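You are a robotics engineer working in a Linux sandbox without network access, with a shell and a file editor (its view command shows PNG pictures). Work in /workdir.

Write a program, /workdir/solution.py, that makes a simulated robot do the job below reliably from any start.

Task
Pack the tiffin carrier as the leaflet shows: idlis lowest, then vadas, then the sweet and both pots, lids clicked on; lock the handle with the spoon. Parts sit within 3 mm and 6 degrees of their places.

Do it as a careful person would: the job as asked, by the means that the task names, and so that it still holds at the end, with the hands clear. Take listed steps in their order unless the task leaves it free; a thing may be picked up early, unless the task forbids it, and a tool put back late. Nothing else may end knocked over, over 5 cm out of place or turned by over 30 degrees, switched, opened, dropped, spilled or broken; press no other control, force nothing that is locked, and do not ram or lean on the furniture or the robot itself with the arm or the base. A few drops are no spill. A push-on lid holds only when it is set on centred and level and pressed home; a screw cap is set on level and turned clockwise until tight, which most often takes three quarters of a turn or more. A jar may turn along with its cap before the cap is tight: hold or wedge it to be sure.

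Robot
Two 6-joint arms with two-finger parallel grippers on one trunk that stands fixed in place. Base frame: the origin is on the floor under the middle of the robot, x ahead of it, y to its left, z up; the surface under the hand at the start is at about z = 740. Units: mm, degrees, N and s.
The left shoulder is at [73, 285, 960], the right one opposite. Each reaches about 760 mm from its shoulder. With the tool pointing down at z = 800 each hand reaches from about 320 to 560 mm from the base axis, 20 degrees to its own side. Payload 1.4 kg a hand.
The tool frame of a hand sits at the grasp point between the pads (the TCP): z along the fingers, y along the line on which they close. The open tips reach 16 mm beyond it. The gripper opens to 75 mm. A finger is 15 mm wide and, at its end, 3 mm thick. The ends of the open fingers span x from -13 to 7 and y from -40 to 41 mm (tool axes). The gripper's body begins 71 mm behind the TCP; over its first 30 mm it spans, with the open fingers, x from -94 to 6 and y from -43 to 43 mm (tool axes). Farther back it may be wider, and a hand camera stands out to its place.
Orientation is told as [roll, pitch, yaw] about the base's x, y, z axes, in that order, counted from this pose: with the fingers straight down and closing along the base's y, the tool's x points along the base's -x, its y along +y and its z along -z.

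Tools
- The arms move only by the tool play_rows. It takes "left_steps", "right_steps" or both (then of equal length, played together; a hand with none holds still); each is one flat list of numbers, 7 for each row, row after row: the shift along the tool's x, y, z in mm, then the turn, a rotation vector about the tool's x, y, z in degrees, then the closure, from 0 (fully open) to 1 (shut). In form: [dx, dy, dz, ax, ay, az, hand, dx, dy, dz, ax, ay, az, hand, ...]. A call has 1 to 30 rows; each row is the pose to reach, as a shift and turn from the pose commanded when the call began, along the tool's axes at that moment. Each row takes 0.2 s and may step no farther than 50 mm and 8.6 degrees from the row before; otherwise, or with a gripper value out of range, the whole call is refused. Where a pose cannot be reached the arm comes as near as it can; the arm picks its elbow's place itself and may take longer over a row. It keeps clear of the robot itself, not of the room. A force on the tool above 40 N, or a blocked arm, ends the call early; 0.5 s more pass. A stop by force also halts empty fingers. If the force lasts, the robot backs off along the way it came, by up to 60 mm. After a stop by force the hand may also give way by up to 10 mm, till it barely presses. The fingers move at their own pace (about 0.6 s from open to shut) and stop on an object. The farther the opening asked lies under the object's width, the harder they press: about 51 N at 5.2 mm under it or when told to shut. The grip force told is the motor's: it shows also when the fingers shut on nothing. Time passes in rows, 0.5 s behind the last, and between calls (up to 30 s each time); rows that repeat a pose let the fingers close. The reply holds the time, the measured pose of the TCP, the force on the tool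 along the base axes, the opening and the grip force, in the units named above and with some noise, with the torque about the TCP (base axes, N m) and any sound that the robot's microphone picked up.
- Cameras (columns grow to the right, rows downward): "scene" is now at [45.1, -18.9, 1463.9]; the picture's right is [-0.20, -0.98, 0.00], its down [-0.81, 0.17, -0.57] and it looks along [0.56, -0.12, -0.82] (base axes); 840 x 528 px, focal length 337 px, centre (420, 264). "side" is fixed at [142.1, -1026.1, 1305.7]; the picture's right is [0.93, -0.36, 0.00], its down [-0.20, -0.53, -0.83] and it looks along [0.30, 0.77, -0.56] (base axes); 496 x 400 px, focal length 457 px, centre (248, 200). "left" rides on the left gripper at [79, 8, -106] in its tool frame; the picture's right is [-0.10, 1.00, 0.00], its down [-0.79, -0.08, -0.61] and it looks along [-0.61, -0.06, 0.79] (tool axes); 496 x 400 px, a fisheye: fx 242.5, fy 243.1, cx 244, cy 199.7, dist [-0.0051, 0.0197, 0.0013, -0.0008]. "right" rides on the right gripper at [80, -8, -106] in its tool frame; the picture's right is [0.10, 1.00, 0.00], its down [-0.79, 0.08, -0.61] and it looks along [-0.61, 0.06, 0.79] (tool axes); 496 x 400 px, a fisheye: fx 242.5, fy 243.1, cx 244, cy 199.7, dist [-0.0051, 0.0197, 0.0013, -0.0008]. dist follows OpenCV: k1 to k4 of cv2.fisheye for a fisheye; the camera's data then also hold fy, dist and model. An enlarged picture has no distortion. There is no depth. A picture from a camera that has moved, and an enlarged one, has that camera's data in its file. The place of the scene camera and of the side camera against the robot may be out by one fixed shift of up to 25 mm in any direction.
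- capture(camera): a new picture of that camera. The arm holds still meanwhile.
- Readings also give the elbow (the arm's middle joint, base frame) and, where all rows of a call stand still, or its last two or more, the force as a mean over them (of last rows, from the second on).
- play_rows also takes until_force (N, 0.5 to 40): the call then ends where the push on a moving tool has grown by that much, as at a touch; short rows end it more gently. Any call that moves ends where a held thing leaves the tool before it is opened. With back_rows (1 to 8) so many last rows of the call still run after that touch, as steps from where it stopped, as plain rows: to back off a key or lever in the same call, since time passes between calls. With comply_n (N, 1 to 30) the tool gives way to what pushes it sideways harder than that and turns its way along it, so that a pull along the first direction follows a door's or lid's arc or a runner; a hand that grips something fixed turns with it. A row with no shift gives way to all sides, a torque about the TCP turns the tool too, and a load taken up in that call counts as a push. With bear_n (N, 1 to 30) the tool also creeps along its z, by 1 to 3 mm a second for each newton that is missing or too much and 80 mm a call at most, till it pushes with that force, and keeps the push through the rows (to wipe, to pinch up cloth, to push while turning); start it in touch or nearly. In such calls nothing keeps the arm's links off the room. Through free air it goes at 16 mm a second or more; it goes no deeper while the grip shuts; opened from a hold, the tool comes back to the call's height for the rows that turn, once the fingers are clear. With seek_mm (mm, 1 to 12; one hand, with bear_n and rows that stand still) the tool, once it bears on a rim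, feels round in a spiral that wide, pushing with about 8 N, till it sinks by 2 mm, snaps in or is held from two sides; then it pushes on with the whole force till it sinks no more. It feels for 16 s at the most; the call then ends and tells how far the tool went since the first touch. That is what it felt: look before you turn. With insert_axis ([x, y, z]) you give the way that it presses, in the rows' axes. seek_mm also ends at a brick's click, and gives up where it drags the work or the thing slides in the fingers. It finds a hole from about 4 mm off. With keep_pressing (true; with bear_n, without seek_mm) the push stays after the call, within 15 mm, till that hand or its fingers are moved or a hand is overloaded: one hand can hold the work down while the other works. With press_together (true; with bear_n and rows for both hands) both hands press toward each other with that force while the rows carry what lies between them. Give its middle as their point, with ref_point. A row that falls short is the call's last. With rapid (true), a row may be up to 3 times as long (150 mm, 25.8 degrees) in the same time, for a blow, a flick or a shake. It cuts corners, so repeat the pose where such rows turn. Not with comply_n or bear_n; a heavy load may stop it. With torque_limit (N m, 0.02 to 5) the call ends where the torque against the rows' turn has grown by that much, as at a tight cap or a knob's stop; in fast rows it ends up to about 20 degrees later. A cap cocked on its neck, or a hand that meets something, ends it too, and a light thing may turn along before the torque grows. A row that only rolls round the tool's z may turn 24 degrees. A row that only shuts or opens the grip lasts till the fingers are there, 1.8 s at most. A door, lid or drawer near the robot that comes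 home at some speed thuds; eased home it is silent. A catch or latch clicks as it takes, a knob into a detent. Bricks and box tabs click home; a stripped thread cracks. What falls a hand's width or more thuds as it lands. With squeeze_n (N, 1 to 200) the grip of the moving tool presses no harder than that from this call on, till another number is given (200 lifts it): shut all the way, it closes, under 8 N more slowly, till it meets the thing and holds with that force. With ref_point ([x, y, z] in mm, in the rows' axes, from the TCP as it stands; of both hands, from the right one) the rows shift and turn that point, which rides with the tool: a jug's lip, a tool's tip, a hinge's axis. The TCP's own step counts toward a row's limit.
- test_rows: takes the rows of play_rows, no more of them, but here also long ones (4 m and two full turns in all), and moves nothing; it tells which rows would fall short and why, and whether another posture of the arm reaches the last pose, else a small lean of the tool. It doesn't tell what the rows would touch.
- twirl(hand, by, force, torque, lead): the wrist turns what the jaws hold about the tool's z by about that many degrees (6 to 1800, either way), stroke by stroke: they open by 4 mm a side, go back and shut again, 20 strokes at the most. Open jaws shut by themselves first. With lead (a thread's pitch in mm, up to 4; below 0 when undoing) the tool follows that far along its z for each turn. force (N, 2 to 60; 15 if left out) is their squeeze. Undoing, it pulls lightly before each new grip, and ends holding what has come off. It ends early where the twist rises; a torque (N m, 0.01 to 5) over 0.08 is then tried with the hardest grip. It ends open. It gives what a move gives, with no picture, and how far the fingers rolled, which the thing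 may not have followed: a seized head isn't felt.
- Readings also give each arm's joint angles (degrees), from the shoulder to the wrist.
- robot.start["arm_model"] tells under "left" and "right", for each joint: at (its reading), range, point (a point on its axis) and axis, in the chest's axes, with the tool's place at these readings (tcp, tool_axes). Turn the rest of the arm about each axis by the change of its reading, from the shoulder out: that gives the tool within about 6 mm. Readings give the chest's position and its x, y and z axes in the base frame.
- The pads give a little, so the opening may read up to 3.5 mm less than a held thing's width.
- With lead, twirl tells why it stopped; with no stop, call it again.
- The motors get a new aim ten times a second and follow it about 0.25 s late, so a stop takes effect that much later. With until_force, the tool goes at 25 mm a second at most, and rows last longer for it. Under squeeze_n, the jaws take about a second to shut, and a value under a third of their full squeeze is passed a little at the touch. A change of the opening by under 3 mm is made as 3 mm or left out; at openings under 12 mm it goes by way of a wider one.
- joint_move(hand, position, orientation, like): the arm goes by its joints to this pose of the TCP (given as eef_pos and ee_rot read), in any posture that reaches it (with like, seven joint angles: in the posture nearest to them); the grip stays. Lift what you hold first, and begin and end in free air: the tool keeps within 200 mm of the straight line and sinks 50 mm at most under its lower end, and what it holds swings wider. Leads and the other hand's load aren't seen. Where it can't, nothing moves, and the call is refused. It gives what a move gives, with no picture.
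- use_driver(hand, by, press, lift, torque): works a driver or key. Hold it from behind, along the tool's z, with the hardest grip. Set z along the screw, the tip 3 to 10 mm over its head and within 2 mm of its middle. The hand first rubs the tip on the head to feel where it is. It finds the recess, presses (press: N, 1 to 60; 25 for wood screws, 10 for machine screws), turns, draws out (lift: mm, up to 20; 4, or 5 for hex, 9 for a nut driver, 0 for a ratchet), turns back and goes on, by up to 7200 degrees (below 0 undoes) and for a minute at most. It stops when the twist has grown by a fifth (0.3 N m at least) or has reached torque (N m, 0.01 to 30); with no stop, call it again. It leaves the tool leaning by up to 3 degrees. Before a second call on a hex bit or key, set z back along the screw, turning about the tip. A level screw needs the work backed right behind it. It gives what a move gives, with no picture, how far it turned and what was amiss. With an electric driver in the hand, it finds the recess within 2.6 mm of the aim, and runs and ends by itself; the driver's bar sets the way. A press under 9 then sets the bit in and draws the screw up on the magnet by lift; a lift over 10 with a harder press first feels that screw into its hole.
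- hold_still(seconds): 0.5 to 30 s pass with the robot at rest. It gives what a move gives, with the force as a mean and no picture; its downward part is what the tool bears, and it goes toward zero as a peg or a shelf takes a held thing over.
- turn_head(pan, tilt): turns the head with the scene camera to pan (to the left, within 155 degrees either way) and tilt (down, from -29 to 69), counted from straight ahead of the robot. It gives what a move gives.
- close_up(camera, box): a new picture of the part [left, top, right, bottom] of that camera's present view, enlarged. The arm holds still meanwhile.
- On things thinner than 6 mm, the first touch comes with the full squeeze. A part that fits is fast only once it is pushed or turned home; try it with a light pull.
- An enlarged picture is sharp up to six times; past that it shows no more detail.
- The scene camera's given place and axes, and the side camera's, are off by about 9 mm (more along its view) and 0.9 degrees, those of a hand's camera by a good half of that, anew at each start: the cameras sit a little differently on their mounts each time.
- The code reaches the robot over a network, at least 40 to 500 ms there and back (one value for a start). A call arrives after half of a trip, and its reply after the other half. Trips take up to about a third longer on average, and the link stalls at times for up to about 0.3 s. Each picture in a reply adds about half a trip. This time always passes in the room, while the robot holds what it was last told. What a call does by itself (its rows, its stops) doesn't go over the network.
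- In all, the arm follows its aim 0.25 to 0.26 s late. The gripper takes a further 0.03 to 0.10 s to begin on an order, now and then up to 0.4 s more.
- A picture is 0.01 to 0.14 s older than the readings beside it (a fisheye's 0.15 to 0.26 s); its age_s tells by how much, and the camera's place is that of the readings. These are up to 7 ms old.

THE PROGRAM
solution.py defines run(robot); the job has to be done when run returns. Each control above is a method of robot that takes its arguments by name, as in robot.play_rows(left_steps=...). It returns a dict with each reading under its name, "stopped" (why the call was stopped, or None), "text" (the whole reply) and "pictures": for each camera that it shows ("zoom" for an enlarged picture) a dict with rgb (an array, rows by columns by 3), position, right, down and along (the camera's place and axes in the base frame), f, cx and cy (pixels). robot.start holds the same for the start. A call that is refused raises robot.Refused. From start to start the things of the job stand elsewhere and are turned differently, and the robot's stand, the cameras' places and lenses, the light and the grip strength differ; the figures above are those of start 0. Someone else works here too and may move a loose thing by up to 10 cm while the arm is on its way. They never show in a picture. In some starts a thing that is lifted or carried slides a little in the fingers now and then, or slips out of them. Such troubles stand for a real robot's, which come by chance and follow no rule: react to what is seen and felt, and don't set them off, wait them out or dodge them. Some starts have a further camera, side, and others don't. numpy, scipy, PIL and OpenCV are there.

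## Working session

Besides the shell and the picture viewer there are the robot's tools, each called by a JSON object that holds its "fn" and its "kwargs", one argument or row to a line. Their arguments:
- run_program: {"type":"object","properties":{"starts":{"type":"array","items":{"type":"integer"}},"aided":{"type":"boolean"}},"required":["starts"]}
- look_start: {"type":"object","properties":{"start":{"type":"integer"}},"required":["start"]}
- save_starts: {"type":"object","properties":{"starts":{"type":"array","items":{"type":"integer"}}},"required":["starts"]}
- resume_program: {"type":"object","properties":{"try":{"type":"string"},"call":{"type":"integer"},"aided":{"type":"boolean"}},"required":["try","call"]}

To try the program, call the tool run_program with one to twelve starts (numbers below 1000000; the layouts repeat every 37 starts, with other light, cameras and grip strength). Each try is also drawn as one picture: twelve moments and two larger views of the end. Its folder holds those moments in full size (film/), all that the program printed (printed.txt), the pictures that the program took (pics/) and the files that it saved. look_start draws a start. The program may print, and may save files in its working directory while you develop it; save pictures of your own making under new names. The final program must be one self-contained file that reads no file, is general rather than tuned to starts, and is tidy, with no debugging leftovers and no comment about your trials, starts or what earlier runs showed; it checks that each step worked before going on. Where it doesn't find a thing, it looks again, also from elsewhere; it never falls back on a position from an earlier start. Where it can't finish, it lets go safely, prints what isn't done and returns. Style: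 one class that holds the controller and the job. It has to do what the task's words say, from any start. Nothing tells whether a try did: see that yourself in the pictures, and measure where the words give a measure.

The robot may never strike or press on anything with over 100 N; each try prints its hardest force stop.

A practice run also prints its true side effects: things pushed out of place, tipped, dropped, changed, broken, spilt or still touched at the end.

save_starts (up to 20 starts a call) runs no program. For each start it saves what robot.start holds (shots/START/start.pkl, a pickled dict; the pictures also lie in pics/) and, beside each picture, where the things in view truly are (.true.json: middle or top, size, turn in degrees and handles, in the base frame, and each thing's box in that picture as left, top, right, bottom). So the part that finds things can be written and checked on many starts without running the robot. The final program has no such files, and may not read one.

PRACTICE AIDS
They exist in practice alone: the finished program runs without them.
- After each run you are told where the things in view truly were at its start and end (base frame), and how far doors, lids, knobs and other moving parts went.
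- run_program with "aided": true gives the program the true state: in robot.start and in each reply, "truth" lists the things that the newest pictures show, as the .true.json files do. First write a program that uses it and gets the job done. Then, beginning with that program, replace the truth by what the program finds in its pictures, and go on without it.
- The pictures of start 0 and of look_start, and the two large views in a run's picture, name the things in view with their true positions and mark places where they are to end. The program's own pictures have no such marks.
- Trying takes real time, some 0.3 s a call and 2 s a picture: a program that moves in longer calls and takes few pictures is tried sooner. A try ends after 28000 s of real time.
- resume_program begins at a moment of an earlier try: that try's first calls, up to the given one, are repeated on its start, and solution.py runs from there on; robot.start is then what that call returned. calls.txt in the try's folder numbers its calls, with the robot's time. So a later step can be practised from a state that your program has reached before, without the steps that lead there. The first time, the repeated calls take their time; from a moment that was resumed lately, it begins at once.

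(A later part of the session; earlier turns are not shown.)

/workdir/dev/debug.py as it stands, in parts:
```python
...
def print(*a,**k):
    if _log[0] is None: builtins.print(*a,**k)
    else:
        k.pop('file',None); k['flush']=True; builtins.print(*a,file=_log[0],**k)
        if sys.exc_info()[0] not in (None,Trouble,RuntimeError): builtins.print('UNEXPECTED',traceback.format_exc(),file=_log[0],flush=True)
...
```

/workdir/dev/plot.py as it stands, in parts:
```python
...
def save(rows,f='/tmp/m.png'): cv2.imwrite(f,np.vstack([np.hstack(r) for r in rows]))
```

```bash
cd /workdir && python - <<'E'
import glob,os
from PIL import Image,ImageDraw
fs=sorted(glob.glob('runs/041_start23/pics/*.png'),key=lambda f:int(os.path.basename(f).split('_')[0]))
print([os.path.basename(f) for f in fs[-30:]])
ims=[Image.open(f) for f in fs[-4:]]
print([i.size for i in ims])
w=max(i.width for i in ims);h=max(i.height for i in ims)
M=Image.new('RGB',(2*w,2*h))
for k,i in enumerate(ims): M.paste(i,((k%2)*w,(k//2)*h))
M.save('/tmp/m.png')
E
cat src/i_carry.py
```

```text
['1166_zoom.png', '1167_zoom.png', '1168_zoom.png', '1169_zoom.png', '1172_zoom.png', '1174_zoom.png', '1178_zoom.png', '1182_zoom.png', '1187_zoom.png', '1192_zoom.png', '1195_zoom.png', '1201_zoom.png', '1210_zoom.png', '1211_zoom.png', '1214_zoom.png', '1215_zoom.png', '1220_zoom.png', '1221_zoom.png', '1225_zoom.png', '1226_zoom.png', '1229_zoom.png', '1230_zoom.png', '1236_zoom.png', '1237_zoom.png', '1242_zoom.png', '1243_zoom.png', '1247_zoom.png', '1248_zoom.png', '1260_zoom.png', '1261_zoom.png']
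[(496, 496), (840, 528), (496, 496), (840, 528)]

    # ------------------------------------------------------------ choosing grips and places

    def hover(self, thing, grip):
        """How far above a grip the fingertips are well clear of the thing."""
        return min(thing.shape.height, 60 + grip[2, 3]) - moved(grip, [0, 0, 15])[2] + 24

    def opening(self, thing):
        """How wide the fingers go round a thing; in a tin there is little room."""
        return thing.shape.width + 7 if thing.parent is not None and thing.shape.pinch else thing.shape.opening

    def best_of(self, hand, thing, grip, poses, points, rises, gap):
        """Of these poses of a thing, the one in which a grip has most room: that room and the pose."""
        best = (-5.0, None)
        for T in sorted(poses, key=lambda T: abs(wrap(heading(-(T @ grip)[:, 0]) - heading(T[:3, 3] - SHOULDER[hand])))):
            own = moved(T, thing.shape.skin[::3]) if thing.shape.height > 45 else None
            room = self.room_along(hand, [raised(T @ grip, rises[0])], gap, points, own, best[0])
            if room > best[0]:
                room = min(room, self.room_along(hand, [raised(T @ grip, rise) for rise in rises[1:]], gap, points,
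                                                 None, best[0]))
            if room > best[0]:
                best = (room, T)
            if room > 14:
                break
        return best

    def ways_to_take(self, thing, ways, at=None):
        """Rates hands and grips for a thing as it lies, or as it would lie at another pose."""
        at = thing.pose if at is None else at
        points, rated = self.things_skin([thing], at[:3, 3]), []
        for way in ways:
            rise = self.hover(thing, way.grip)
            room, T = self.best_of(way.hand, thing, way.grip, [at @ S for S in turns_of(thing.shape)],
                                   points, (0, rise, rise / 2), self.opening(thing))
            if T is not None:
                rated.append(SimpleNamespace(**{**vars(way), "take_room": room, "symmetry": inverse(at) @ T}))
        return rated

    def ways_to_put(self, thing, ways, place, rise):
        """Rates hands and grips for setting a thing down at a place, coming from this high above; the best first."""
        points, rated = self.things_skin([thing], place[:3, 3]), []
        for way in ways:
            room, T = self.best_of(way.hand, thing, way.grip, [place @ S for S in turns_of(thing.shape)],
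                                   points, (0, rise, rise / 3, 2 * rise / 3), thing.shape.width + 6)
            if T is not None:
                rated.append(SimpleNamespace(**{**vars(way), "put_room": room, "place": T}))
        return sorted(rated, key=lambda way: -way.put_room)

    def tuned(self, thing, way, rise):
        """Searches round a way of setting down a round thing for the turn, lean and pad point with most room."""
        pinch, place, points = thing.shape.pinch, way.place, self.things_skin([thing], way.place[:3, 3])
        here = np.r_[0, to_polar(way.grip)[4:], 0]
        low, high = [-40, -10, -pinch.side, -pinch.play], [40, 50, pinch.side, pinch.play]
        for scale in (1, 1, 1, 0.5, 0.5):
            for trial in np.unique(np.clip(here + scale * np.array(list(product(
                    (-5, 0, 5), (-4, 0, 4), (-2, 0, 2), (-2, 0, 2)))), low, high), axis=0):
                T, grip = place @ pose(yaw=trial[0]), pinch.grip(*trial[1:])
                room = self.room_along(way.hand, [raised(T @ grip, rise * share) for share in (0, 1, 0.33, 0.67)],
                                       thing.shape.width + 6, points, floor=way.put_room + 0.1)
                if room > way.put_room + 0.1:
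                    here, way = trial, SimpleNamespace(hand=way.hand, grip=grip, place=T, put_room=room)
        return way

    @staticmethod
    def merit(way):
        """Room counts most; then an upright hand, whose camera sees more."""
        return (min(way.take_room, 8) + min(way.put_room, 12) + 0.1 * min(way.take_room, way.put_room, 20)
                - 0.03 * abs(lean(way.grip) - 160))

    @staticmethod
    def all_ways(grips, hands=HANDS):
        return [SimpleNamespace(hand=hand, grip=grip) for hand in hands for grip in grips]

    def keep_free(self):
        """Circles on the table that must stay free round the frame: its own, and that of the leaning hand."""
        spot = self.frame_place
        return [] if spot is None else [(spot[:3, 3], 66.0), (moved(spot, [0, -135, 0]), 35.0)]

    def spots(self, thing):
        """Free places on the table for a thing, those with most room round them and nearest to it first."""
        shape, options = thing.shape, []
        space = self.view.space([other for other in self.things if other is not thing and other not in self.disregarded])
        spine = np.outer(np.linspace(-1, 1, 7), [shape.footprint[:, 0].max() - shape.breadth, 0, 0])
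        zones = [] if thing is self.frame else self.keep_free() + self.reserved
        for x, y in product(range(240, 660, 20), range(-600, 440, 20)):
            for yaw in range(0, shape.period or 1, 30) if space([x, y])[0] > shape.breadth + 14 else ():
                T = pose((x, y, TABLE), yaw=yaw)
                room = min([space(moved(T, spine)).min()] + [
                    np.linalg.norm((moved(T, spine) - centre)[:, :2], axis=1).min() - radius
                    for centre, radius in zones]) - shape.breadth
                if room > 14:
                    options.append((min(room, 45) - 0.08 * np.linalg.norm(T[:3, 3] - thing.position), T))
        return [T for _, T in sorted(options, key=lambda option: -option[0])]

    def way_to_table(self, thing, ways, wanted=(), posture=np.eye(4)):
        """One of these ways, with a free spot for the thing from which one of the wanted ways can take it; or None.

        Where the fingers reach below the thing, it is let go that much above the table.
        """
        drop = np.clip(0.6 - max(moved(way.grip, gripper_corners(thing.shape.width))[:, 2].min() for way in ways), 0, 15)
        tight = []
        for spot in self.spots(thing):
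            if wanted and not any(way.take_room > 8 and self.well_within_reach(way.hand, spot @ way.symmetry @ way.grip)
                                  for way in self.ways_to_take(thing, wanted[:4], spot)):
                continue
            way = max(self.ways_to_put(thing, ways, raised(spot, drop) @ posture, 40), key=self.merit, default=None)
            if way is not None and way.put_room > 8:
                return way
            if way is not None and way.put_room > 2:
                tight.append(way)
        return max(tight, key=lambda way: round(way.put_room), default=None)

    def clear_spot(self, thing, ways, wanted):
        """Moves as few small things as need be, so that there is such a spot."""
        small = [other for other in self.loose("pot", "cap", "laddoo", "handle") if other is not thing]
        self.disregarded |= set(small)
        way = self.way_to_table(thing, ways, wanted)
        for other in small if way else ():
            self.disregarded.remove(other)
            despite = self.way_to_table(thing, ways, wanted)
            if despite is None:
                self.disregarded.add(other)
            way = despite or way
        in_way = [other for other in small if other in self.disregarded]
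        self.disregarded -= set(small)
        if way is None:
            raise Trouble(f"no free spot for the {thing.kind}")
        self.reserved = [(way.place[:3, 3], thing.shape.radius + 25)]
        try:
            for other in in_way:
                self.move_aside(other)
        finally:
            self.reserved = []

    def move_aside(self, thing, wanted=()):
        """Moves a thing to a free spot, from which one of the wanted ways can take it."""
        ways = sorted(self.ways_to_take(thing, self.all_ways(thing.shape.grips)), key=lambda way: -way.take_room)
        if not ways or ways[0].take_room < 3:
            self.pull_nearer(thing)
            return
        ways = [way for way in ways if way.take_room >= min(10, 0.7 * ways[0].take_room)]
        ways = ways[::1 + len(ways) // 10]
        way = self.way_to_table(thing, ways, wanted)
        if way is None and self.reserved:
            raise Trouble(f"no free spot for the {thing.kind}")
        if way is None:
            self.clear_spot(thing, ways, wanted)
        elif self.take(thing, way):
            self.put_on_table(way.hand, way.place)

    def stand_up(self, thing):
        """Takes a toppled thing, and swings the hand over till it can drop back onto its foot."""
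        if thing.kind == "pot" and not self.find_mouth(thing):
            return
        ways = [way for way in self.ways_to_take(thing, self.all_ways(thing.shape.grips)) if way.take_room > 3]
        wanted = [grip(42 * UP, (-2, 5), yaw, 15) for yaw in (0, 180) if thing.kind == "handle"]
        way = ways and self.way_to_table(thing, ways, self.all_ways(wanted, ("right",)), thing.shape.righting)
        if not way:
            self.move_aside(thing, self.all_ways(thing.shape.grips[:4], self.nearer_first(thing.position)[:1]))
        elif self.take(thing, way):
            self.lower_to_table(way.hand, way.place)
            self.release(way.hand, 50, 20, unit(0.2 * UP - self.arms[way.hand].pose[:3, 2]))
            self.find_again(thing)

    def fetch(self, thing, place, rise, hands=HANDS, grips=None):
        """Takes a thing up in a grip that suits its place, by way of the table if need be.

        Returns the hand, and the turn against its place with which the thing is to be set down.
        """
        for _ in range(8):
            if thing.shape.righting is not None:
                self.stand_up(thing)
                continue
            spot = place()
            ways = self.ways_to_put(thing, self.all_ways(grips or thing.shape.grips, hands), spot, rise)
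            if ways and thing.shape.pinch and ways[0].put_room < 9:
                firsts = ways[:2] + [way for way in ways[2:] if way.hand != ways[0].hand][:2] + ways[2:8:3]
                ways = sorted(ways + [self.tuned(thing, way, rise) for way in firsts], key=lambda way: -way.put_room)
            if not ways or ways[0].put_room < 1:
                raise Trouble(f"no grip suits the {thing.kind}'s place")
            ways = [way for way in ways if way.put_room >= min(9, 0.75 * ways[0].put_room)]
            tool = lambda way: thing.pose @ way.symmetry @ way.grip
            way = max(self.ways_to_take(thing, ways), default=None,
                      key=lambda way: self.merit(way) - 3 * sum(strayed(tool(way), T) < 8 for T in self.tried))
            if way is None or way.take_room < (3 if thing.parent is None else 1):
                self.move_aside(thing, ways)
                continue
            self.tried.append(tool(way))
            if self.take(thing, way):
                return way.hand, inverse(spot) @ way.place
        raise Trouble(f"could not take up the {thing.kind}")

    # ------------------------------------------------------------ taking and putting

    def shut_on(self, hand, thing):
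        """Shuts the fingers on a thing, on food anew till the grip is light but sure; returns whether they hold it."""
        arm, shape = self.arms[hand], thing.shape
        self.set_gap(hand, 0, squeeze_n=shape.squeeze)
        for again in (1, 2, 3) if shape.squeeze == SOFT else ():
            if 1.6 < self.reply[hand + "_finger_force"] < 7.2 or arm.gap < shape.least_gap:
                break
            self.set_gap(hand, self.opening(thing) + 1.1 * again)
            self.set_gap(hand, 0, squeeze_n=SOFT)
        return shape.least_gap < arm.gap < shape.width + 5

    def sure_of(self, hand, thing):
        """Looks whether a thing that the hand has come to is still there; if not, finds it anew.

        A place at which the hand twice sees nothing of it no longer counts.
        """
        again = thing is self.doubted[0] and np.linalg.norm(thing.position - self.doubted[1]) < 15
        if self.look_at(hand, thing, 0.3 if again else 0.42) or thing.parent is not None:
            return True
        if again:
            self.refuted.setdefault(thing.kind, []).append(thing.position)
        self.doubted = thing, thing.position
        self.find_again(thing)
        return False

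    def grasp(self, thing, way):
        """Grips a thing; returns False, knowing anew where it lies, if that did not work."""
        hand, arm = way.hand, self.arms[way.hand]
        self.make_way(hand)
        self.world.rename(thing, way.symmetry)
        planned, rise = thing.pose @ way.grip, self.hover(thing, way.grip)
        goal = lambda height: raised(thing.pose @ way.grip, height)
        self.set_gap(hand, self.opening(thing))
        self.travel(hand, goal(rise))
        if (not self.sure_of(hand, thing) or strayed(goal(0), planned) > 14
                or not self.can_reach(hand, goal(0), goal(20), goal(rise))):
            return False
        self.reach(hand, goal(rise), within=6)
        if self.reach(hand, goal(20), within=2.5) < 6:
            self.look_at(hand, thing)
        if self.reach(hand, goal(20), within=4) > 6 or self.reach(hand, goal(0), 1.2 if thing.shape.pinch else 1.8, step=5) > 4.5:
            raise Trouble(f"something is in the way of the fingers at the {thing.kind}")
        if not self.shut_on(hand, thing):
            self.set_gap(hand, self.opening(thing))
            self.glide(hand, raised(arm.pose, rise))
            self.world.loosen(thing, [6, 6, 0.2, 0.1, 0.1, 6])
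            return False
        self.world.attach(thing, arm)
        self.held[hand], self.grips[hand], self.bare_lead[hand] = thing, way.grip, self.lead[hand]
        self.world.loosen(thing, [1.2, 1.2, 0.6, 1.5, 1.5, 1.5])
        self.world.constrain(arm, thing, way.grip, [self.FREE, 0.5] + [self.FREE] * 4)
        return True

    def take(self, thing, way):
        """Grips a thing and lifts it; one that slides down in the fingers over the table is set back at once."""
        hand, arm, from_table = way.hand, self.arms[way.hand], thing.parent is None
        if not self.grasp(thing, way):
            return False
        height, as_gripped = thing.position[2], thing.local
        self.lift_clear(hand)
        self.look_at_load(hand)
        if not from_table or (arm.pose @ as_gripped)[2, 3] - thing.position[2] < 7.5:
            return True
        self.glide(hand, raised(arm.pose, height - thing.position[2] - 2), step=4)
        self.leave_on_table(hand)
        return False

    def lift_clear(self, hand):
        """Draws the hand straight up; a load between the uprights until it is above what it was set on.

        The spoon is drawn out of the uprights first.
        """
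        arm, load, height = self.arms[hand], self.held[hand], 30.0
        if load and load.kind == "spoon":
            along_frame, beside, above = moved(inverse(self.frame.pose), load.position)
            if np.hypot(beside, above - SPOON_SEAT) < 25 and along_frame < UPRIGHT_X + 20 + SPOON_TIP:
                way = (UPRIGHT_X + 20 + SPOON_TIP - along_frame) * self.frame.pose[:3, 0]
                self.glide(hand, shifted(arm.pose, way), step=4)
        elif load not in (None, self.frame) and np.linalg.norm((load.position - self.frame.position)[:2]) < 60:
            top = TABLE + UPRIGHT_TOP if load.shape.radius > 50 else self.tins[-1].position[2] + TIN_HEIGHT
            height = max(top + 15 - load.position[2], 5)
        self.glide(hand, raised(arm.pose, height), step=6)

    def look_at_load(self, hand):
        """Measures how a thing sits in the fingers, unless the camera has a tin's rim edge-on."""
        thing = self.held[hand]
        if thing.kind != "tin" or lean(thing.local) > 143:
            self.world.loosen(thing, [0.5] * 6)
            self.look_at(hand, thing)

    def tool_for(self, hand, place):
        """Where the tool has to be for its load to be at a place; food may hang a few degrees askew."""
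        load = self.held[hand]
        askew = to_vector(self.grips[hand] @ load.local) * [0, 0, 0, 1, 1, 1] * (load.kind in FOOD)
        return place @ from_vector(askew * 5 / max(np.linalg.norm(askew), 5)) @ inverse(load.local)

    def release(self, hand, rise, extra=6.0, way=UP):
        """Opens the fingers a little and draws the hand straight away."""
        arm, width = self.arms[hand], self.held[hand].shape.width
        self.let_go(hand)
        self.set_gap(hand, max(arm.gap, width) + extra)
        start = arm.pose
        self.play(hand, [shifted(start, far * way) for far in np.r_[2:13:3, 18:rise:8, rise]])

    def put_on_table(self, hand, place):
        self.lower_to_table(hand, place)
        self.leave_on_table(hand)

    def lower_to_table(self, hand, place):
        self.travel(hand, raised(self.tool_for(hand, place), 35))
        self.look_at_load(hand)
        self.reach(hand, raised(self.tool_for(hand, place), 7), within=2)
        self.glide(hand, raised(self.tool_for(hand, place), -2.5), step=2)

    def leave_on_table(self, hand):
        thing = self.held[hand]
        self.release(hand, self.hover(thing, inverse(thing.local)), 14)
        self.world.loosen(thing, [2, 2, 3, 3, 3, 2])
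        self.stand(thing)
        if not self.look_at(hand, thing):
            self.find_again(thing)

    def plan_pull(self, hand, thing, radius, height, overhang):
        """The best stroke of the shut fingers laid on a thing: a function that gives their pose on it, and the move."""
        outward, points = heading(thing.position - SHOULDER[hand]), self.things_skin([thing], thing.position)
        space, options = self.view.space([other for other in self.things if other is not thing]), []
        section = box((-5.4, 6.5), (-3, 3), (15 - overhang,))

        def touch(way, R):
            corners = section @ R.T
            return pose(thing.position + radius * way + height * UP - np.r_[corners[:, :2].mean(0), corners[:, 2].min()], R)

        for off, length in product(range(-45, 46, 15), (20, 35, 55, 80)):
            way = -along(outward + off)
            if space(thing.position + np.outer(np.linspace(10, length, 8), way)).min() < thing.shape.breadth + 5:
                continue
            for tilt, roll in product(range(40, 77, 4), (0, 90, -90)):
                R = aimed(outward, tilt) @ turn(2, roll)
                stroke = [shifted(touch(way, R), far * way + up * UP) for far in (0, length) for up in (35, 0)]
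                room = self.room_along(hand, stroke, 0, points, floor=2)
                if room > 2:
                    gain = min(length, 2 * thing.shape.radius - 10) * np.cos(off * DEG) - 0.1 * length
                    options.append((gain + 3 * min(room, 12) - 0.2 * abs(off) - 0.1 * abs(roll) - 0.1 * tilt,
                                    (partial(touch, way, R), length * way)))
        return max(options, key=lambda option: option[0], default=(0, None))[1]

    def pull_nearer(self, thing):
        """Drags a thing that is too far to be gripped toward the nearer shoulder."""
        hand = self.nearer_first(thing.position)[0]
        pulls = PULLS.get(thing.kind, ()) if thing.shape.righting is None else [(-8, thing.shape.height, 9, 8)]
        for *contact, press in pulls if thing.parent is None else ():
            plan = self.plan_pull(hand, thing, *contact)
            if plan is not None:
                break
        else:
            raise Trouble(f"the {thing.kind} is out of reach")
        touch, move = plan
        planned = touch()
        self.note("pull", thing.kind, hand, contact, move, wrap(heading(-move) - heading(thing.position - SHOULDER[hand])), lean(planned), planned[2, 1])
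        self.make_way(hand)
        self.set_gap(hand, 0, squeeze_n=10)
        self.travel(hand, raised(planned, 35))
        if not self.sure_of(hand, thing) or strayed(touch(), planned) > 14 or not self.can_reach(hand, touch()):
            return
        self.reach(hand, raised(touch(), 10), within=2)
        start = raised(touch(), -press)
        self.glide(hand, start, step=2)
        self.note("pull touch", self.arms[hand].position - touch()[:3, 3], self.reply[hand + "_wrist_force"])
        self.play(hand, [shifted(start, share * move) for share in np.linspace(0, 1, 1 + round(np.linalg.norm(move) / 4))[1:]])
        self.note("pulled", self.arms[hand].position - touch()[:3, 3], self.reply[hand + "_wrist_force"])
        self.glide(hand, raised(self.arms[hand].pose, 40), step=6)
        self.world.rename(thing, pose(inverse(thing.pose)[:3, :3] @ move))
        self.world.loosen(thing, [8, 8, 0, 0, 0, 6])
        if not self.look_at(hand, thing):
            self.find_again(thing)
```

View /tmp/m.png

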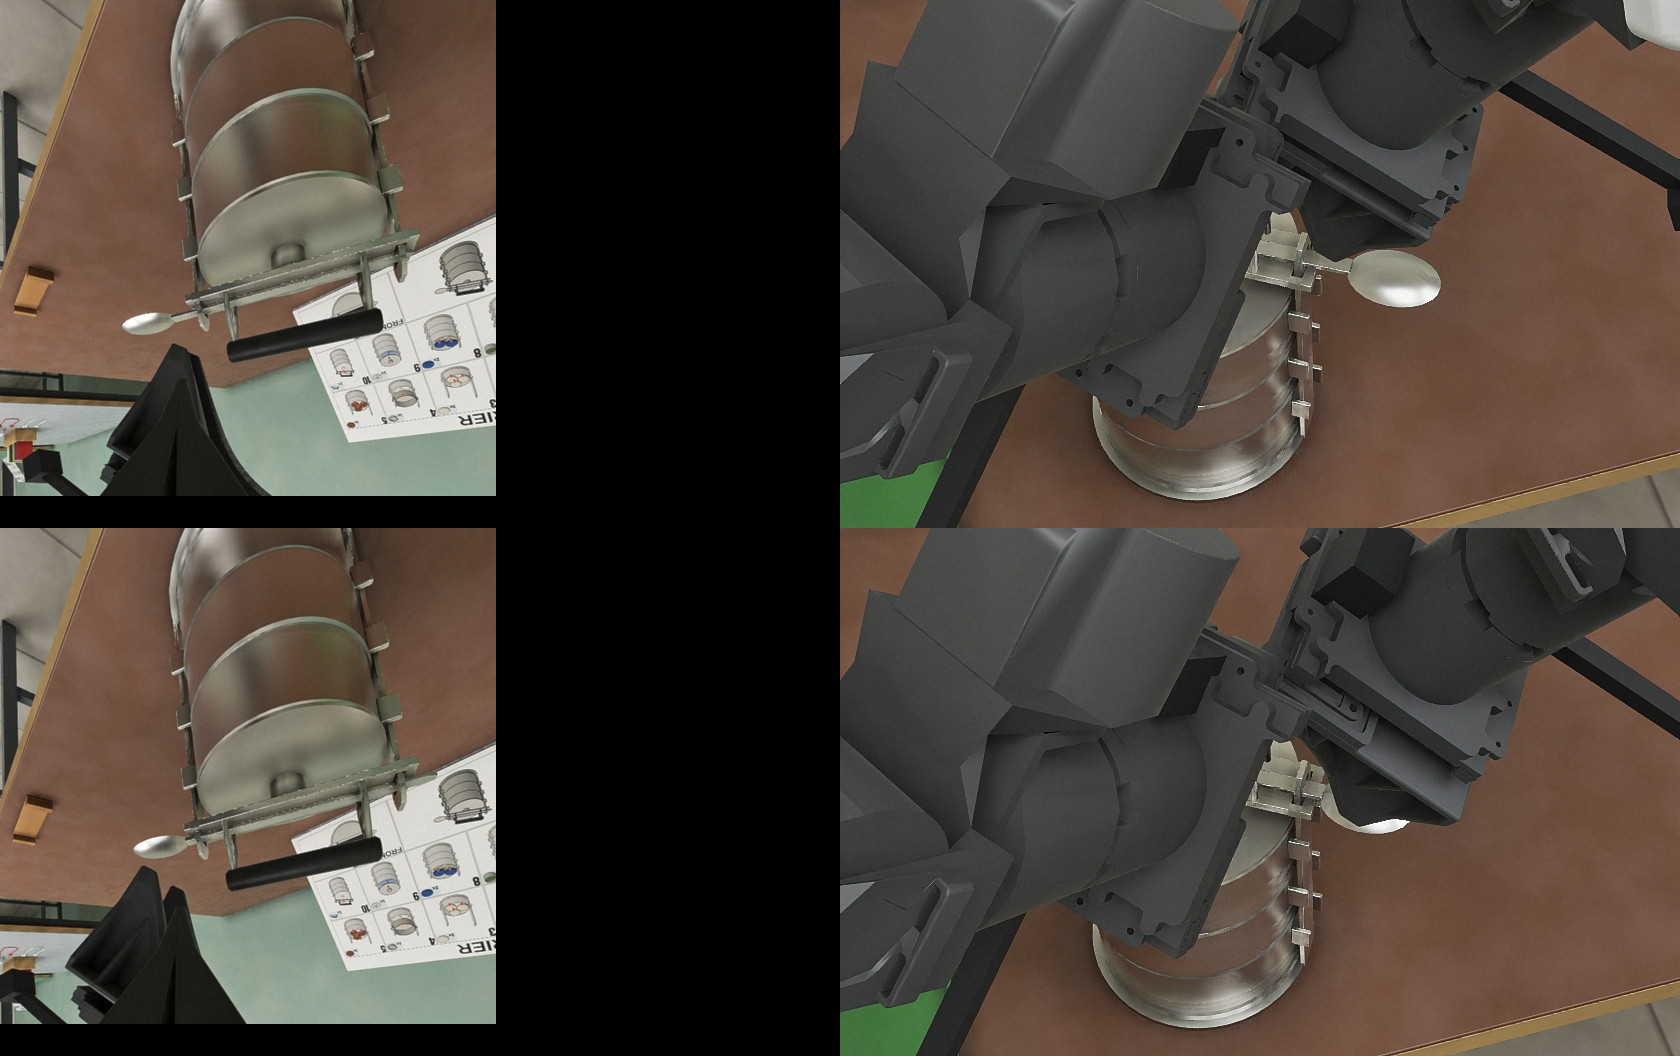

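```bash
cd /workdir && python - <<'E'
import glob,os
from PIL import Image,ImageDraw
rows=[]
for r in ('041_start20','041_start23'):
    fs=sorted(glob.glob(f'runs/{r}/pics/*.png'),key=lambda f:int(os.path.basename(f).split('_')[0]))
    rows.append([Image.open(f) for f in fs[-4:-2]])
M=Image.new('RGB',(1336,1056))
for k,(a,b) in enumerate(rows):
    M.paste(a,(0,528*k)); M.paste(b,(496,528*k))
M.save('/tmp/m.png')
E
grep -n -i spoon src/[a-h]*.py; cat src/c_parts.py
```

```text
src/c_parts.py:8:CAP_SEAT, LID_SEAT, HANDLE_SEAT, SPOON_SEAT = 22.7, 142.0, 166.0, 168.5
src/c_parts.py:11:SPOON_HOME, SPOON_TIP, SPOON_NECK = 18.6, 97.0, -53.0
src/c_parts.py:107:def spoon_shape():
src/c_parts.py:108:    stem = np.array([[SPOON_NECK, -4.1], [91, -4.1], [SPOON_TIP, -2], [SPOON_TIP, 2], [91, 4.1], [SPOON_NECK, 4.1]])
src/c_parts.py:110:    return part([box((SPOON_NECK, SPOON_TIP), (-4, 4), (3, 5)), np.vstack([circle(14, z, 16, (-75, 0), 1.5) for z in (2, 5)])],
src/c_parts.py:160:    "frame": frame_shape(), "tin": tin_shape(), "handle": handle_shape(), "spoon": spoon_shape(),
src/h_look.py:107:            count = shape.count + 3 * (kind in ("handle", "spoon")) + 4 * (kind in self.mislaid)
src/h_look.py:115:                T = raised(T, {"spoon": 11, "idli": 4, "vada": 4}.get(kind, 0))
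src/h_look.py:160:        """Takes in at what height a loose thing stands: on the table, on the tray or on the spoon's rest."""
src/h_look.py:166:        if thing.kind == "spoon" and not self.loose("rest"):
src/h_look.py:179:                rest = self.world.add(Body(self.loose("spoon")[0].pose @ pose((17, 0, -11)), kind="rest"), np.zeros(6))


# ---------------------------------------------------------------- the parts of the carrier and the things round it

TABLE = 740.0
TIN_HEIGHT, TIN_PITCH, TIN_FLOOR, BASE_FLOOR = 52.0, 46.0, 6.0, 4.0
UPRIGHT_X, UPRIGHT_TOP = 61.0, 186.0
CAP_SEAT, LID_SEAT, HANDLE_SEAT, SPOON_SEAT = 22.7, 142.0, 166.0, 168.5
SOFT = 1.5  # the squeeze that is asked for with food; the fingers pass it by a few newtons
CAKES, FOOD = ("idli", "vada"), ("idli", "vada", "laddoo", "pot")
SPOON_HOME, SPOON_TIP, SPOON_NECK = 18.6, 97.0, -53.0
# Places in a tin, whose x runs from upright to upright.
BACK, FRONT_LEFT, FRONT_RIGHT = np.array([[0, 30, TIN_FLOOR], [-26, -15, TIN_FLOOR], [26, -15, TIN_FLOOR]])


def marked(colour, height, *patches, yaws=(0,), ignored=(), inland=12, guesses=(0,), least=0.0):
    """What a thing shows from above: patches of a colour at a height, to be tried at these turns.

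    guesses are further turns at which the thing's outline is then tried; least is what both fits have to add up to.
    """
    return SimpleNamespace(colour=colour, height=height, patches=patches, yaws=yaws, ignored=ignored, inland=inland,
                           guesses=guesses, least=least)


def part(solids, mark, count=1, period=0, edges=(), bodies=(), skin=None, grips=(), width=0.0, opening=0.0,
         least_gap=None, squeeze=40.0, growth=0.35, off_tone=0.0, pinch=None, spun=False, righting=None):
    """period: degrees after which it looks the same (0: round); spun: its mark does not tell how it is turned.

    width, opening and squeeze belong to its grips; righting brings a toppled thing to where it drops back onto its foot.
    """
    corners = np.vstack(solids)
    if pinch is not None:
        grips = [pinch.grip(tilt, side, 0) for tilt in (0, 10, 18, 26, 32, 38, 44, 50, 54)
                 for side in range(-pinch.side, pinch.side + 1, 4)]
    skin = np.vstack([skin_of(solid) for solid in solids]) if skin is None else skin
    return SimpleNamespace(
        planes=np.array([planes_of(solid) for solid in solids]), mark=mark, count=count, period=period,
        edges=np.vstack(list(edges) + [np.zeros((0, 16))]), bodies=bodies, skin=skin, grips=list(grips),
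        width=width, least_gap=width - 7 if least_gap is None else least_gap, opening=opening,
        squeeze=squeeze, growth=growth, off_tone=off_tone, pinch=pinch, height=corners[:, 2].max(),
        radius=np.hypot(*corners[:, :2].T).max(), breadth=corners[:, 1].max(), spun=spun, righting=righting,
        footprint=corners[ConvexHull(corners[:, :2]).vertices] * [1, 1, 0])


def grip(point, pad, yaw, tilt, side=0.0):
    """The tool's pose that brings the pads' point (x, z) to a point of a part."""
    R = aimed(yaw, tilt, side)
    return pose(point - R @ [pad[0], 0, pad[1]], R)


def pinched(height, pad, play, side=0):
    """How a round thing is held: at a height, by a point of the pads give or take, and how far askew at most."""
    return SimpleNamespace(play=play, side=side,
                           grip=lambda tilt, askew, off: grip(height * UP, (pad[0] + off, pad[1]), 0, tilt, askew))


def frame_shape():
    inner, outer, half, head, shoulder = UPRIGHT_X - 1.35, UPRIGHT_X + 1.35, 8.6, 4.9, 179.4
    upright = np.vstack([box((inner, outer), (-half, half), (8, shoulder)), box((inner, outer), (-head, head), (UPRIGHT_TOP,))])
    top = [face(rectangle(inner, outer, -head, head, UPRIGHT_TOP), skip=[0, 2], weight=3)]
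    for sign, x in ((-1, inner), (1, outer)):
        slope = [[inner, sign * head, UPRIGHT_TOP], [outer, sign * head, UPRIGHT_TOP],
                 [outer, sign * half, shoulder], [inner, sign * half, shoulder]]
        eye = [[x, -5.1, 170.7], [x, 5.1, 170.7], [x, 5.1, 177.1], [x, -5.1, 177.1]]
        top += [face(slope, EITHER, unit([0, sign * (UPRIGHT_TOP - shoulder), half - head]), skip=[0, 2], weight=2),
                face(eye, EITHER, np.array([sign, 0, 0]), weight=2)]
    return part(both_ends([upright]) + [lathe([(62, 0), (62, 2)], 20)], marked("steel", 4, circle(61, 0)), period=180,
                edges=[face(circle(62.6, 3.6))] + both_ends(top), bodies=[(b, EITHER, 0.4) for b in both_ends([upright])],
                skin=np.vstack([skin_of(b) for b in both_ends([upright])] + [circle(62.6, 4, 60)]),
                grips=[grip(np.array([UPRIGHT_X, 0, 165]), (-3, 2), yaw, tilt)
                       for yaw in (90, -90, 0, 180) for tilt in (0, 15, 30, 42, 54)],
                width=17, least_gap=1.1, opening=42, spun=True)


def tin_shape():
    lugs = both_ends([box((57, 67), (y - 1.5, y + 1.5), (30, 43)) for y in (-11.35, 11.35)])
    tops = both_ends([face(rectangle(60, 67.2, y - 1.6, y + 1.6, 43), skip=[3], weight=2) for y in (-11.35, 11.35)])
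    rings = [circle(56.7, z, 110 if z > 50 else 60) for z in (TIN_HEIGHT, 45, 38, 30, 22, 15, 8)]
    return part(wall(56.5, 57, 0, 50) + [lathe([(56, 0), (56, TIN_FLOOR - 1.5)], 20)], marked("steel", TIN_HEIGHT, circle(56, 0)),
                count=3, period=180, edges=tops + [face(circle(55.6, 51.7, 60), hole=True, weight=0.6)],
                bodies=[(lathe([(57.75, 49.6), (57.45, TIN_HEIGHT)]), BRIGHT, 1)], off_tone=0.35,
                skin=np.vstack(rings + [skin_of(lug, 6) for lug in lugs]),
                grips=[grip(57 * along(at) + TIN_HEIGHT * UP, (-8, -7), at + way, tilt)
                       for at in (40, 55, 70, 80, 90, 100, 110, 125, 140) for way in (90, -90)
                       for tilt in (0, 12, 22, 32, 42, 52, 60)],
                width=3, least_gap=1.1, opening=26, spun=True)


def handle_shape(toppled=False):
    bar = lathe([(6.1, -45.7), (7.1, -44.2), (7.1, 44.2), (6.1, 45.7)], 16)[:, ::-1] + 42 * UP
    solids = [box((-69, 69), (-13.7, 13.7), (0, 3)), lathe([(7, -46), (7, 46)], 12)[:, ::-1] + 42 * UP]
    mark = marked("black", 7 if toppled else 42, rectangle(-44, 44, -6, 6, 0), yaws=range(0, 180, 5))
    if toppled:
        plate, lying = box((-69, 69), (-13.8, 13.8), (0, 4.6)), pose((0, 41.4, 14.4), turn(0, 102))
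        return part([moved(lying, solid) for solid in solids], mark, period=360, spun=True, width=14, opening=32,
                    bodies=[(moved(lying, bar), DARK, 1), (moved(lying, plate), EITHER, 0.7)],
                    righting=pose(5 * UP, turn(0, 20)) @ inverse(lying),
                    grips=[grip(7 * UP, (0, 9.6 + tilt / 13 + side / 4), yaw, tilt, side * np.cos(yaw * DEG))
                           for side, yaw, tilt in product((8, 0), (0, 180), (0, 12, 24))])
    slot = face(rectangle(UPRIGHT_X - 2.5, UPRIGHT_X + 2.5, -9.4, 9.4, 4.6), hole=True, weight=2)
    return part(solids, mark, period=180,
                edges=[face(rectangle(-69.1, 69.1, -13.8, 13.8, 4.6))] + both_ends([slot]), bodies=[(bar, DARK, 0.7)],
                grips=[grip(42 * UP, (-2, 5), 0, tilt, side) for tilt in (0, 10, 20, 30, 40) for side in (0, -15, 15, -30, 30)],
                width=14, opening=40)


def spoon_shape():
    stem = np.array([[SPOON_NECK, -4.1], [91, -4.1], [SPOON_TIP, -2], [SPOON_TIP, 2], [91, 4.1], [SPOON_NECK, 4.1]])
    bowl = np.vstack([circle(15 * np.cos(a), 5.9 + 1.7 * np.sin(a), 32, (-74.8, 0), 22 / 15) for a in (-0.8, 0, 0.8)])
    return part([box((SPOON_NECK, SPOON_TIP), (-4, 4), (3, 5)), np.vstack([circle(14, z, 16, (-75, 0), 1.5) for z in (2, 5)])],
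                marked("steel", 16, np.c_[stem, np.zeros(6)], circle(14, 0, 16, (-75, 0), 1.5), yaws=range(0, 360, 5)),
                period=360,
                edges=[face(np.c_[stem, np.full(6, 5.4)], skip=[5])], bodies=[(bowl, BRIGHT, 0.7)],
                grips=[grip(np.array([-25, 0, 3.5]), (1, 13), yaw, tilt, side)
                       for side in (0, 7, -7, 14, -14) for yaw in (0, 180) for tilt in (0, 10, 20, 30)[:2 if side else 4]],
                width=8, opening=30)


def cake_shape(radius, height, shoulder, colour, tone, off_tone):
    return part([lathe([(radius - 3, 3), (radius - 3, height - 4)], 16)], marked(colour, height / 2, circle(radius - 3, 0)),
                count=3, bodies=[(lathe(cushion(radius, height, shoulder)), tone, 1)],
                skin=lathe(cushion(radius, height, shoulder)[4::2], 32),
                pinch=pinched(11, (1.5, 12.5), 1.5, 8), width=47.2, opening=64, squeeze=SOFT, growth=0.4, off_tone=off_tone)


def cap_shape(base):
    """A pot's lid: alone, or at this height on the pot that it is clicked to."""
    return part([lathe([(22, 0), (22, base + 9)], 16)], marked("blue", base + 8, circle(21, 0)), count=2,
                bodies=[(lathe([(23.7, base), (23.7, base + 9.7), (22.9, base + 10.5)]), BLUE, 1)],
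                skin=np.vstack([lathe([(23.3, base + 1), (23.3, base + 10)], 32), circle(12, base + 10, 12)]
                               + [circle(21, z, 32) for z in np.arange(2, base, 10)]),
                pinch=pinched(base + 5.5, (1.5, 13), 3), width=46, opening=64, squeeze=8)


def toppled_shape(shape, tilt, rocked, mark, **more):
    """A small round thing that lies at this tilt with its top toward x; from the tilt rocked it drops back."""
    def lying_at(angle):
        T = pose(rotation=turn(1, angle))
        corners = moved(T, np.vstack([body for body, _, _ in shape.bodies]))
        return shifted(T, -np.array([moved(T, 0.5 * shape.height * UP)[0], 0, corners[:, 2].min()]))

    lying = lying_at(tilt)
    bodies = [(moved(lying, body), tone, 1) for body, tone, _ in shape.bodies]
    middle = moved(lying, 16 * UP)
    return part([moved(lying, lathe([(19, 1), (19, shape.height - 2)], 16))], mark, period=360, bodies=bodies,
                skin=np.vstack([skin_of(body) for body, _, _ in bodies]), righting=lying_at(rocked) @ inverse(lying),
                grips=[grip(middle, (0, 9), yaw, slant, side) for side in (0, 18, -18, 34, -34) for yaw, slant in (
                    (180, 34), (180, 44), (0, -18), (0, -28), (0, 10), (180, 10), (0, 34))],
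                width=shape.width, opening=shape.opening, squeeze=shape.squeeze, off_tone=0.8, **more)


def leaflet_shape():
    sheet = np.vstack([box((0, 8), (-215, 215), (0,)), box((150, 200), (-215, 215), (0, 265))])
    foot = marked("steel", 0, rectangle(0, 50, -213, 213, 0), yaws=range(-60, 61, 4),
                  ignored=[rectangle(40, 90, -250, 250, 0)], inland=60)
    return part([sheet], foot, period=360, skin=skin_of(sheet, 14))


SHAPES = {
    "frame": frame_shape(), "tin": tin_shape(), "handle": handle_shape(), "spoon": spoon_shape(),
    "idli": cake_shape(23.8, 23, 0.54, "steel", BRIGHT, 0.85), "vada": cake_shape(23.8, 21, 0.48, "fried", BROWN, 0.5),
    "lid": part([lathe([(57, 0), (57, 6)], 20), lathe([(10, 6), (10, 23)], 12)], marked("steel", 8, circle(57, 0)),
                edges=[face(circle(58.3, 7.5)), face(circle(11.1, 23.7, 16), EITHER)],
                skin=np.vstack([circle(r, 7.5, int(r * 1.4)) for r in (58, 45, 32, 20)] + [lathe([(11, 15), (11, 24)], 16)]),
                pinch=pinched(16.5, (1, 11), 0), width=22, opening=48),
    "pot": part([lathe([(20, 0), (20, 28)], 16)], marked("chutney", 26, circle(16, 0)), count=2,
                edges=[face(circle(21.3, 29.9)), face(circle(20, 29.9), GREY, hole=True)], growth=0.2, off_tone=0.7,
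                bodies=[(lathe([(20.2, 0), (21, 1), (21, 28)]), EITHER, 0.6)], skin=lathe([(21, 10), (21, 20), (21, 30)], 32),
                pinch=pinched(23, (0, 10), 4.5), width=42, opening=60, squeeze=12),
    "cap": cap_shape(0),
    "laddoo": part([lathe([(19, 3), (19, 27)], 16)], marked("orange", 26, circle(16, 0)),
                   bodies=[(lathe([(19.5, 14.5), (19.9, 19), (19.2, 25.5), (14.7, 30.5), (8, 35.5)]), YELLOW, 1),
                           (lathe([(17.5, 0), (23, 15.5)]), RED, 0.7)], off_tone=0.9,
                   skin=lathe([(21, 6), (23.5, 16), (19.5, 25), (10, 35)], 32),
                   pinch=pinched(16, (1, 10.5), 2.5), width=46.8, opening=64, squeeze=SOFT),
    "tray": part([box((-88, 88), (-130, 130), (0, 2))], marked("green", 8, rectangle(-86, 86, -128, 128, 0), yaws=range(0, 180, 5)),
                 period=180,
                 skin=np.vstack([skin_of(box(xs, ys, (10, 11)), 8) for xs, ys in (
                     ((-88, -84), (-130, 130)), ((84, 88), (-130, 130)), ((-88, 88), (-130, -126)), ((-88, 88), (126, 130)))])),
    "rest": part([box((-62, 62), (-17, 17), (0, 5))], None, count=0),
    "leaflet": leaflet_shape(),
}
CLOSED_POT = cap_shape(CAP_SEAT)
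TOPPLED = {
    "handle": handle_shape(toppled=True),
    "pot": toppled_shape(SHAPES["pot"], 90, 33, marked("steel", 28, circle(14, 0), guesses=range(0, 180, 20), least=1.3),
                         edges=[face(circle(21, 0)[:, ::-1] + [end, 0, 21], EITHER, unit([end, 0, 0]), weight=0.5)
                                for end in (-14, 15)]),
    "laddoo": toppled_shape(SHAPES["laddoo"], 67, 20, marked("orange", 26, circle(14, 0), guesses=range(0, 360, 24)),
                            least_gap=32),
}
# Where shut fingers are laid on a thing to pull it, the surest way first: so far ahead of its middle and so high,
# their tips so far beyond that point, and aimed so far below it.
PULLS = {"tin": [(51, TIN_HEIGHT, 15, 0)], "lid": [(-11, 23.7, 9, 12), (38, 7.5, 0, 30)], "frame": [(30, 4, 0, 30)],
         "cap": [(4, 10.5, 0, 12)], "pot": [(-20, 30, 7, 8)], "laddoo": [(-7, 35.5, 6, 8)],
         "idli": [(-15, 22, 7, 7)], "vada": [(-15, 20, 7, 7)]}
```

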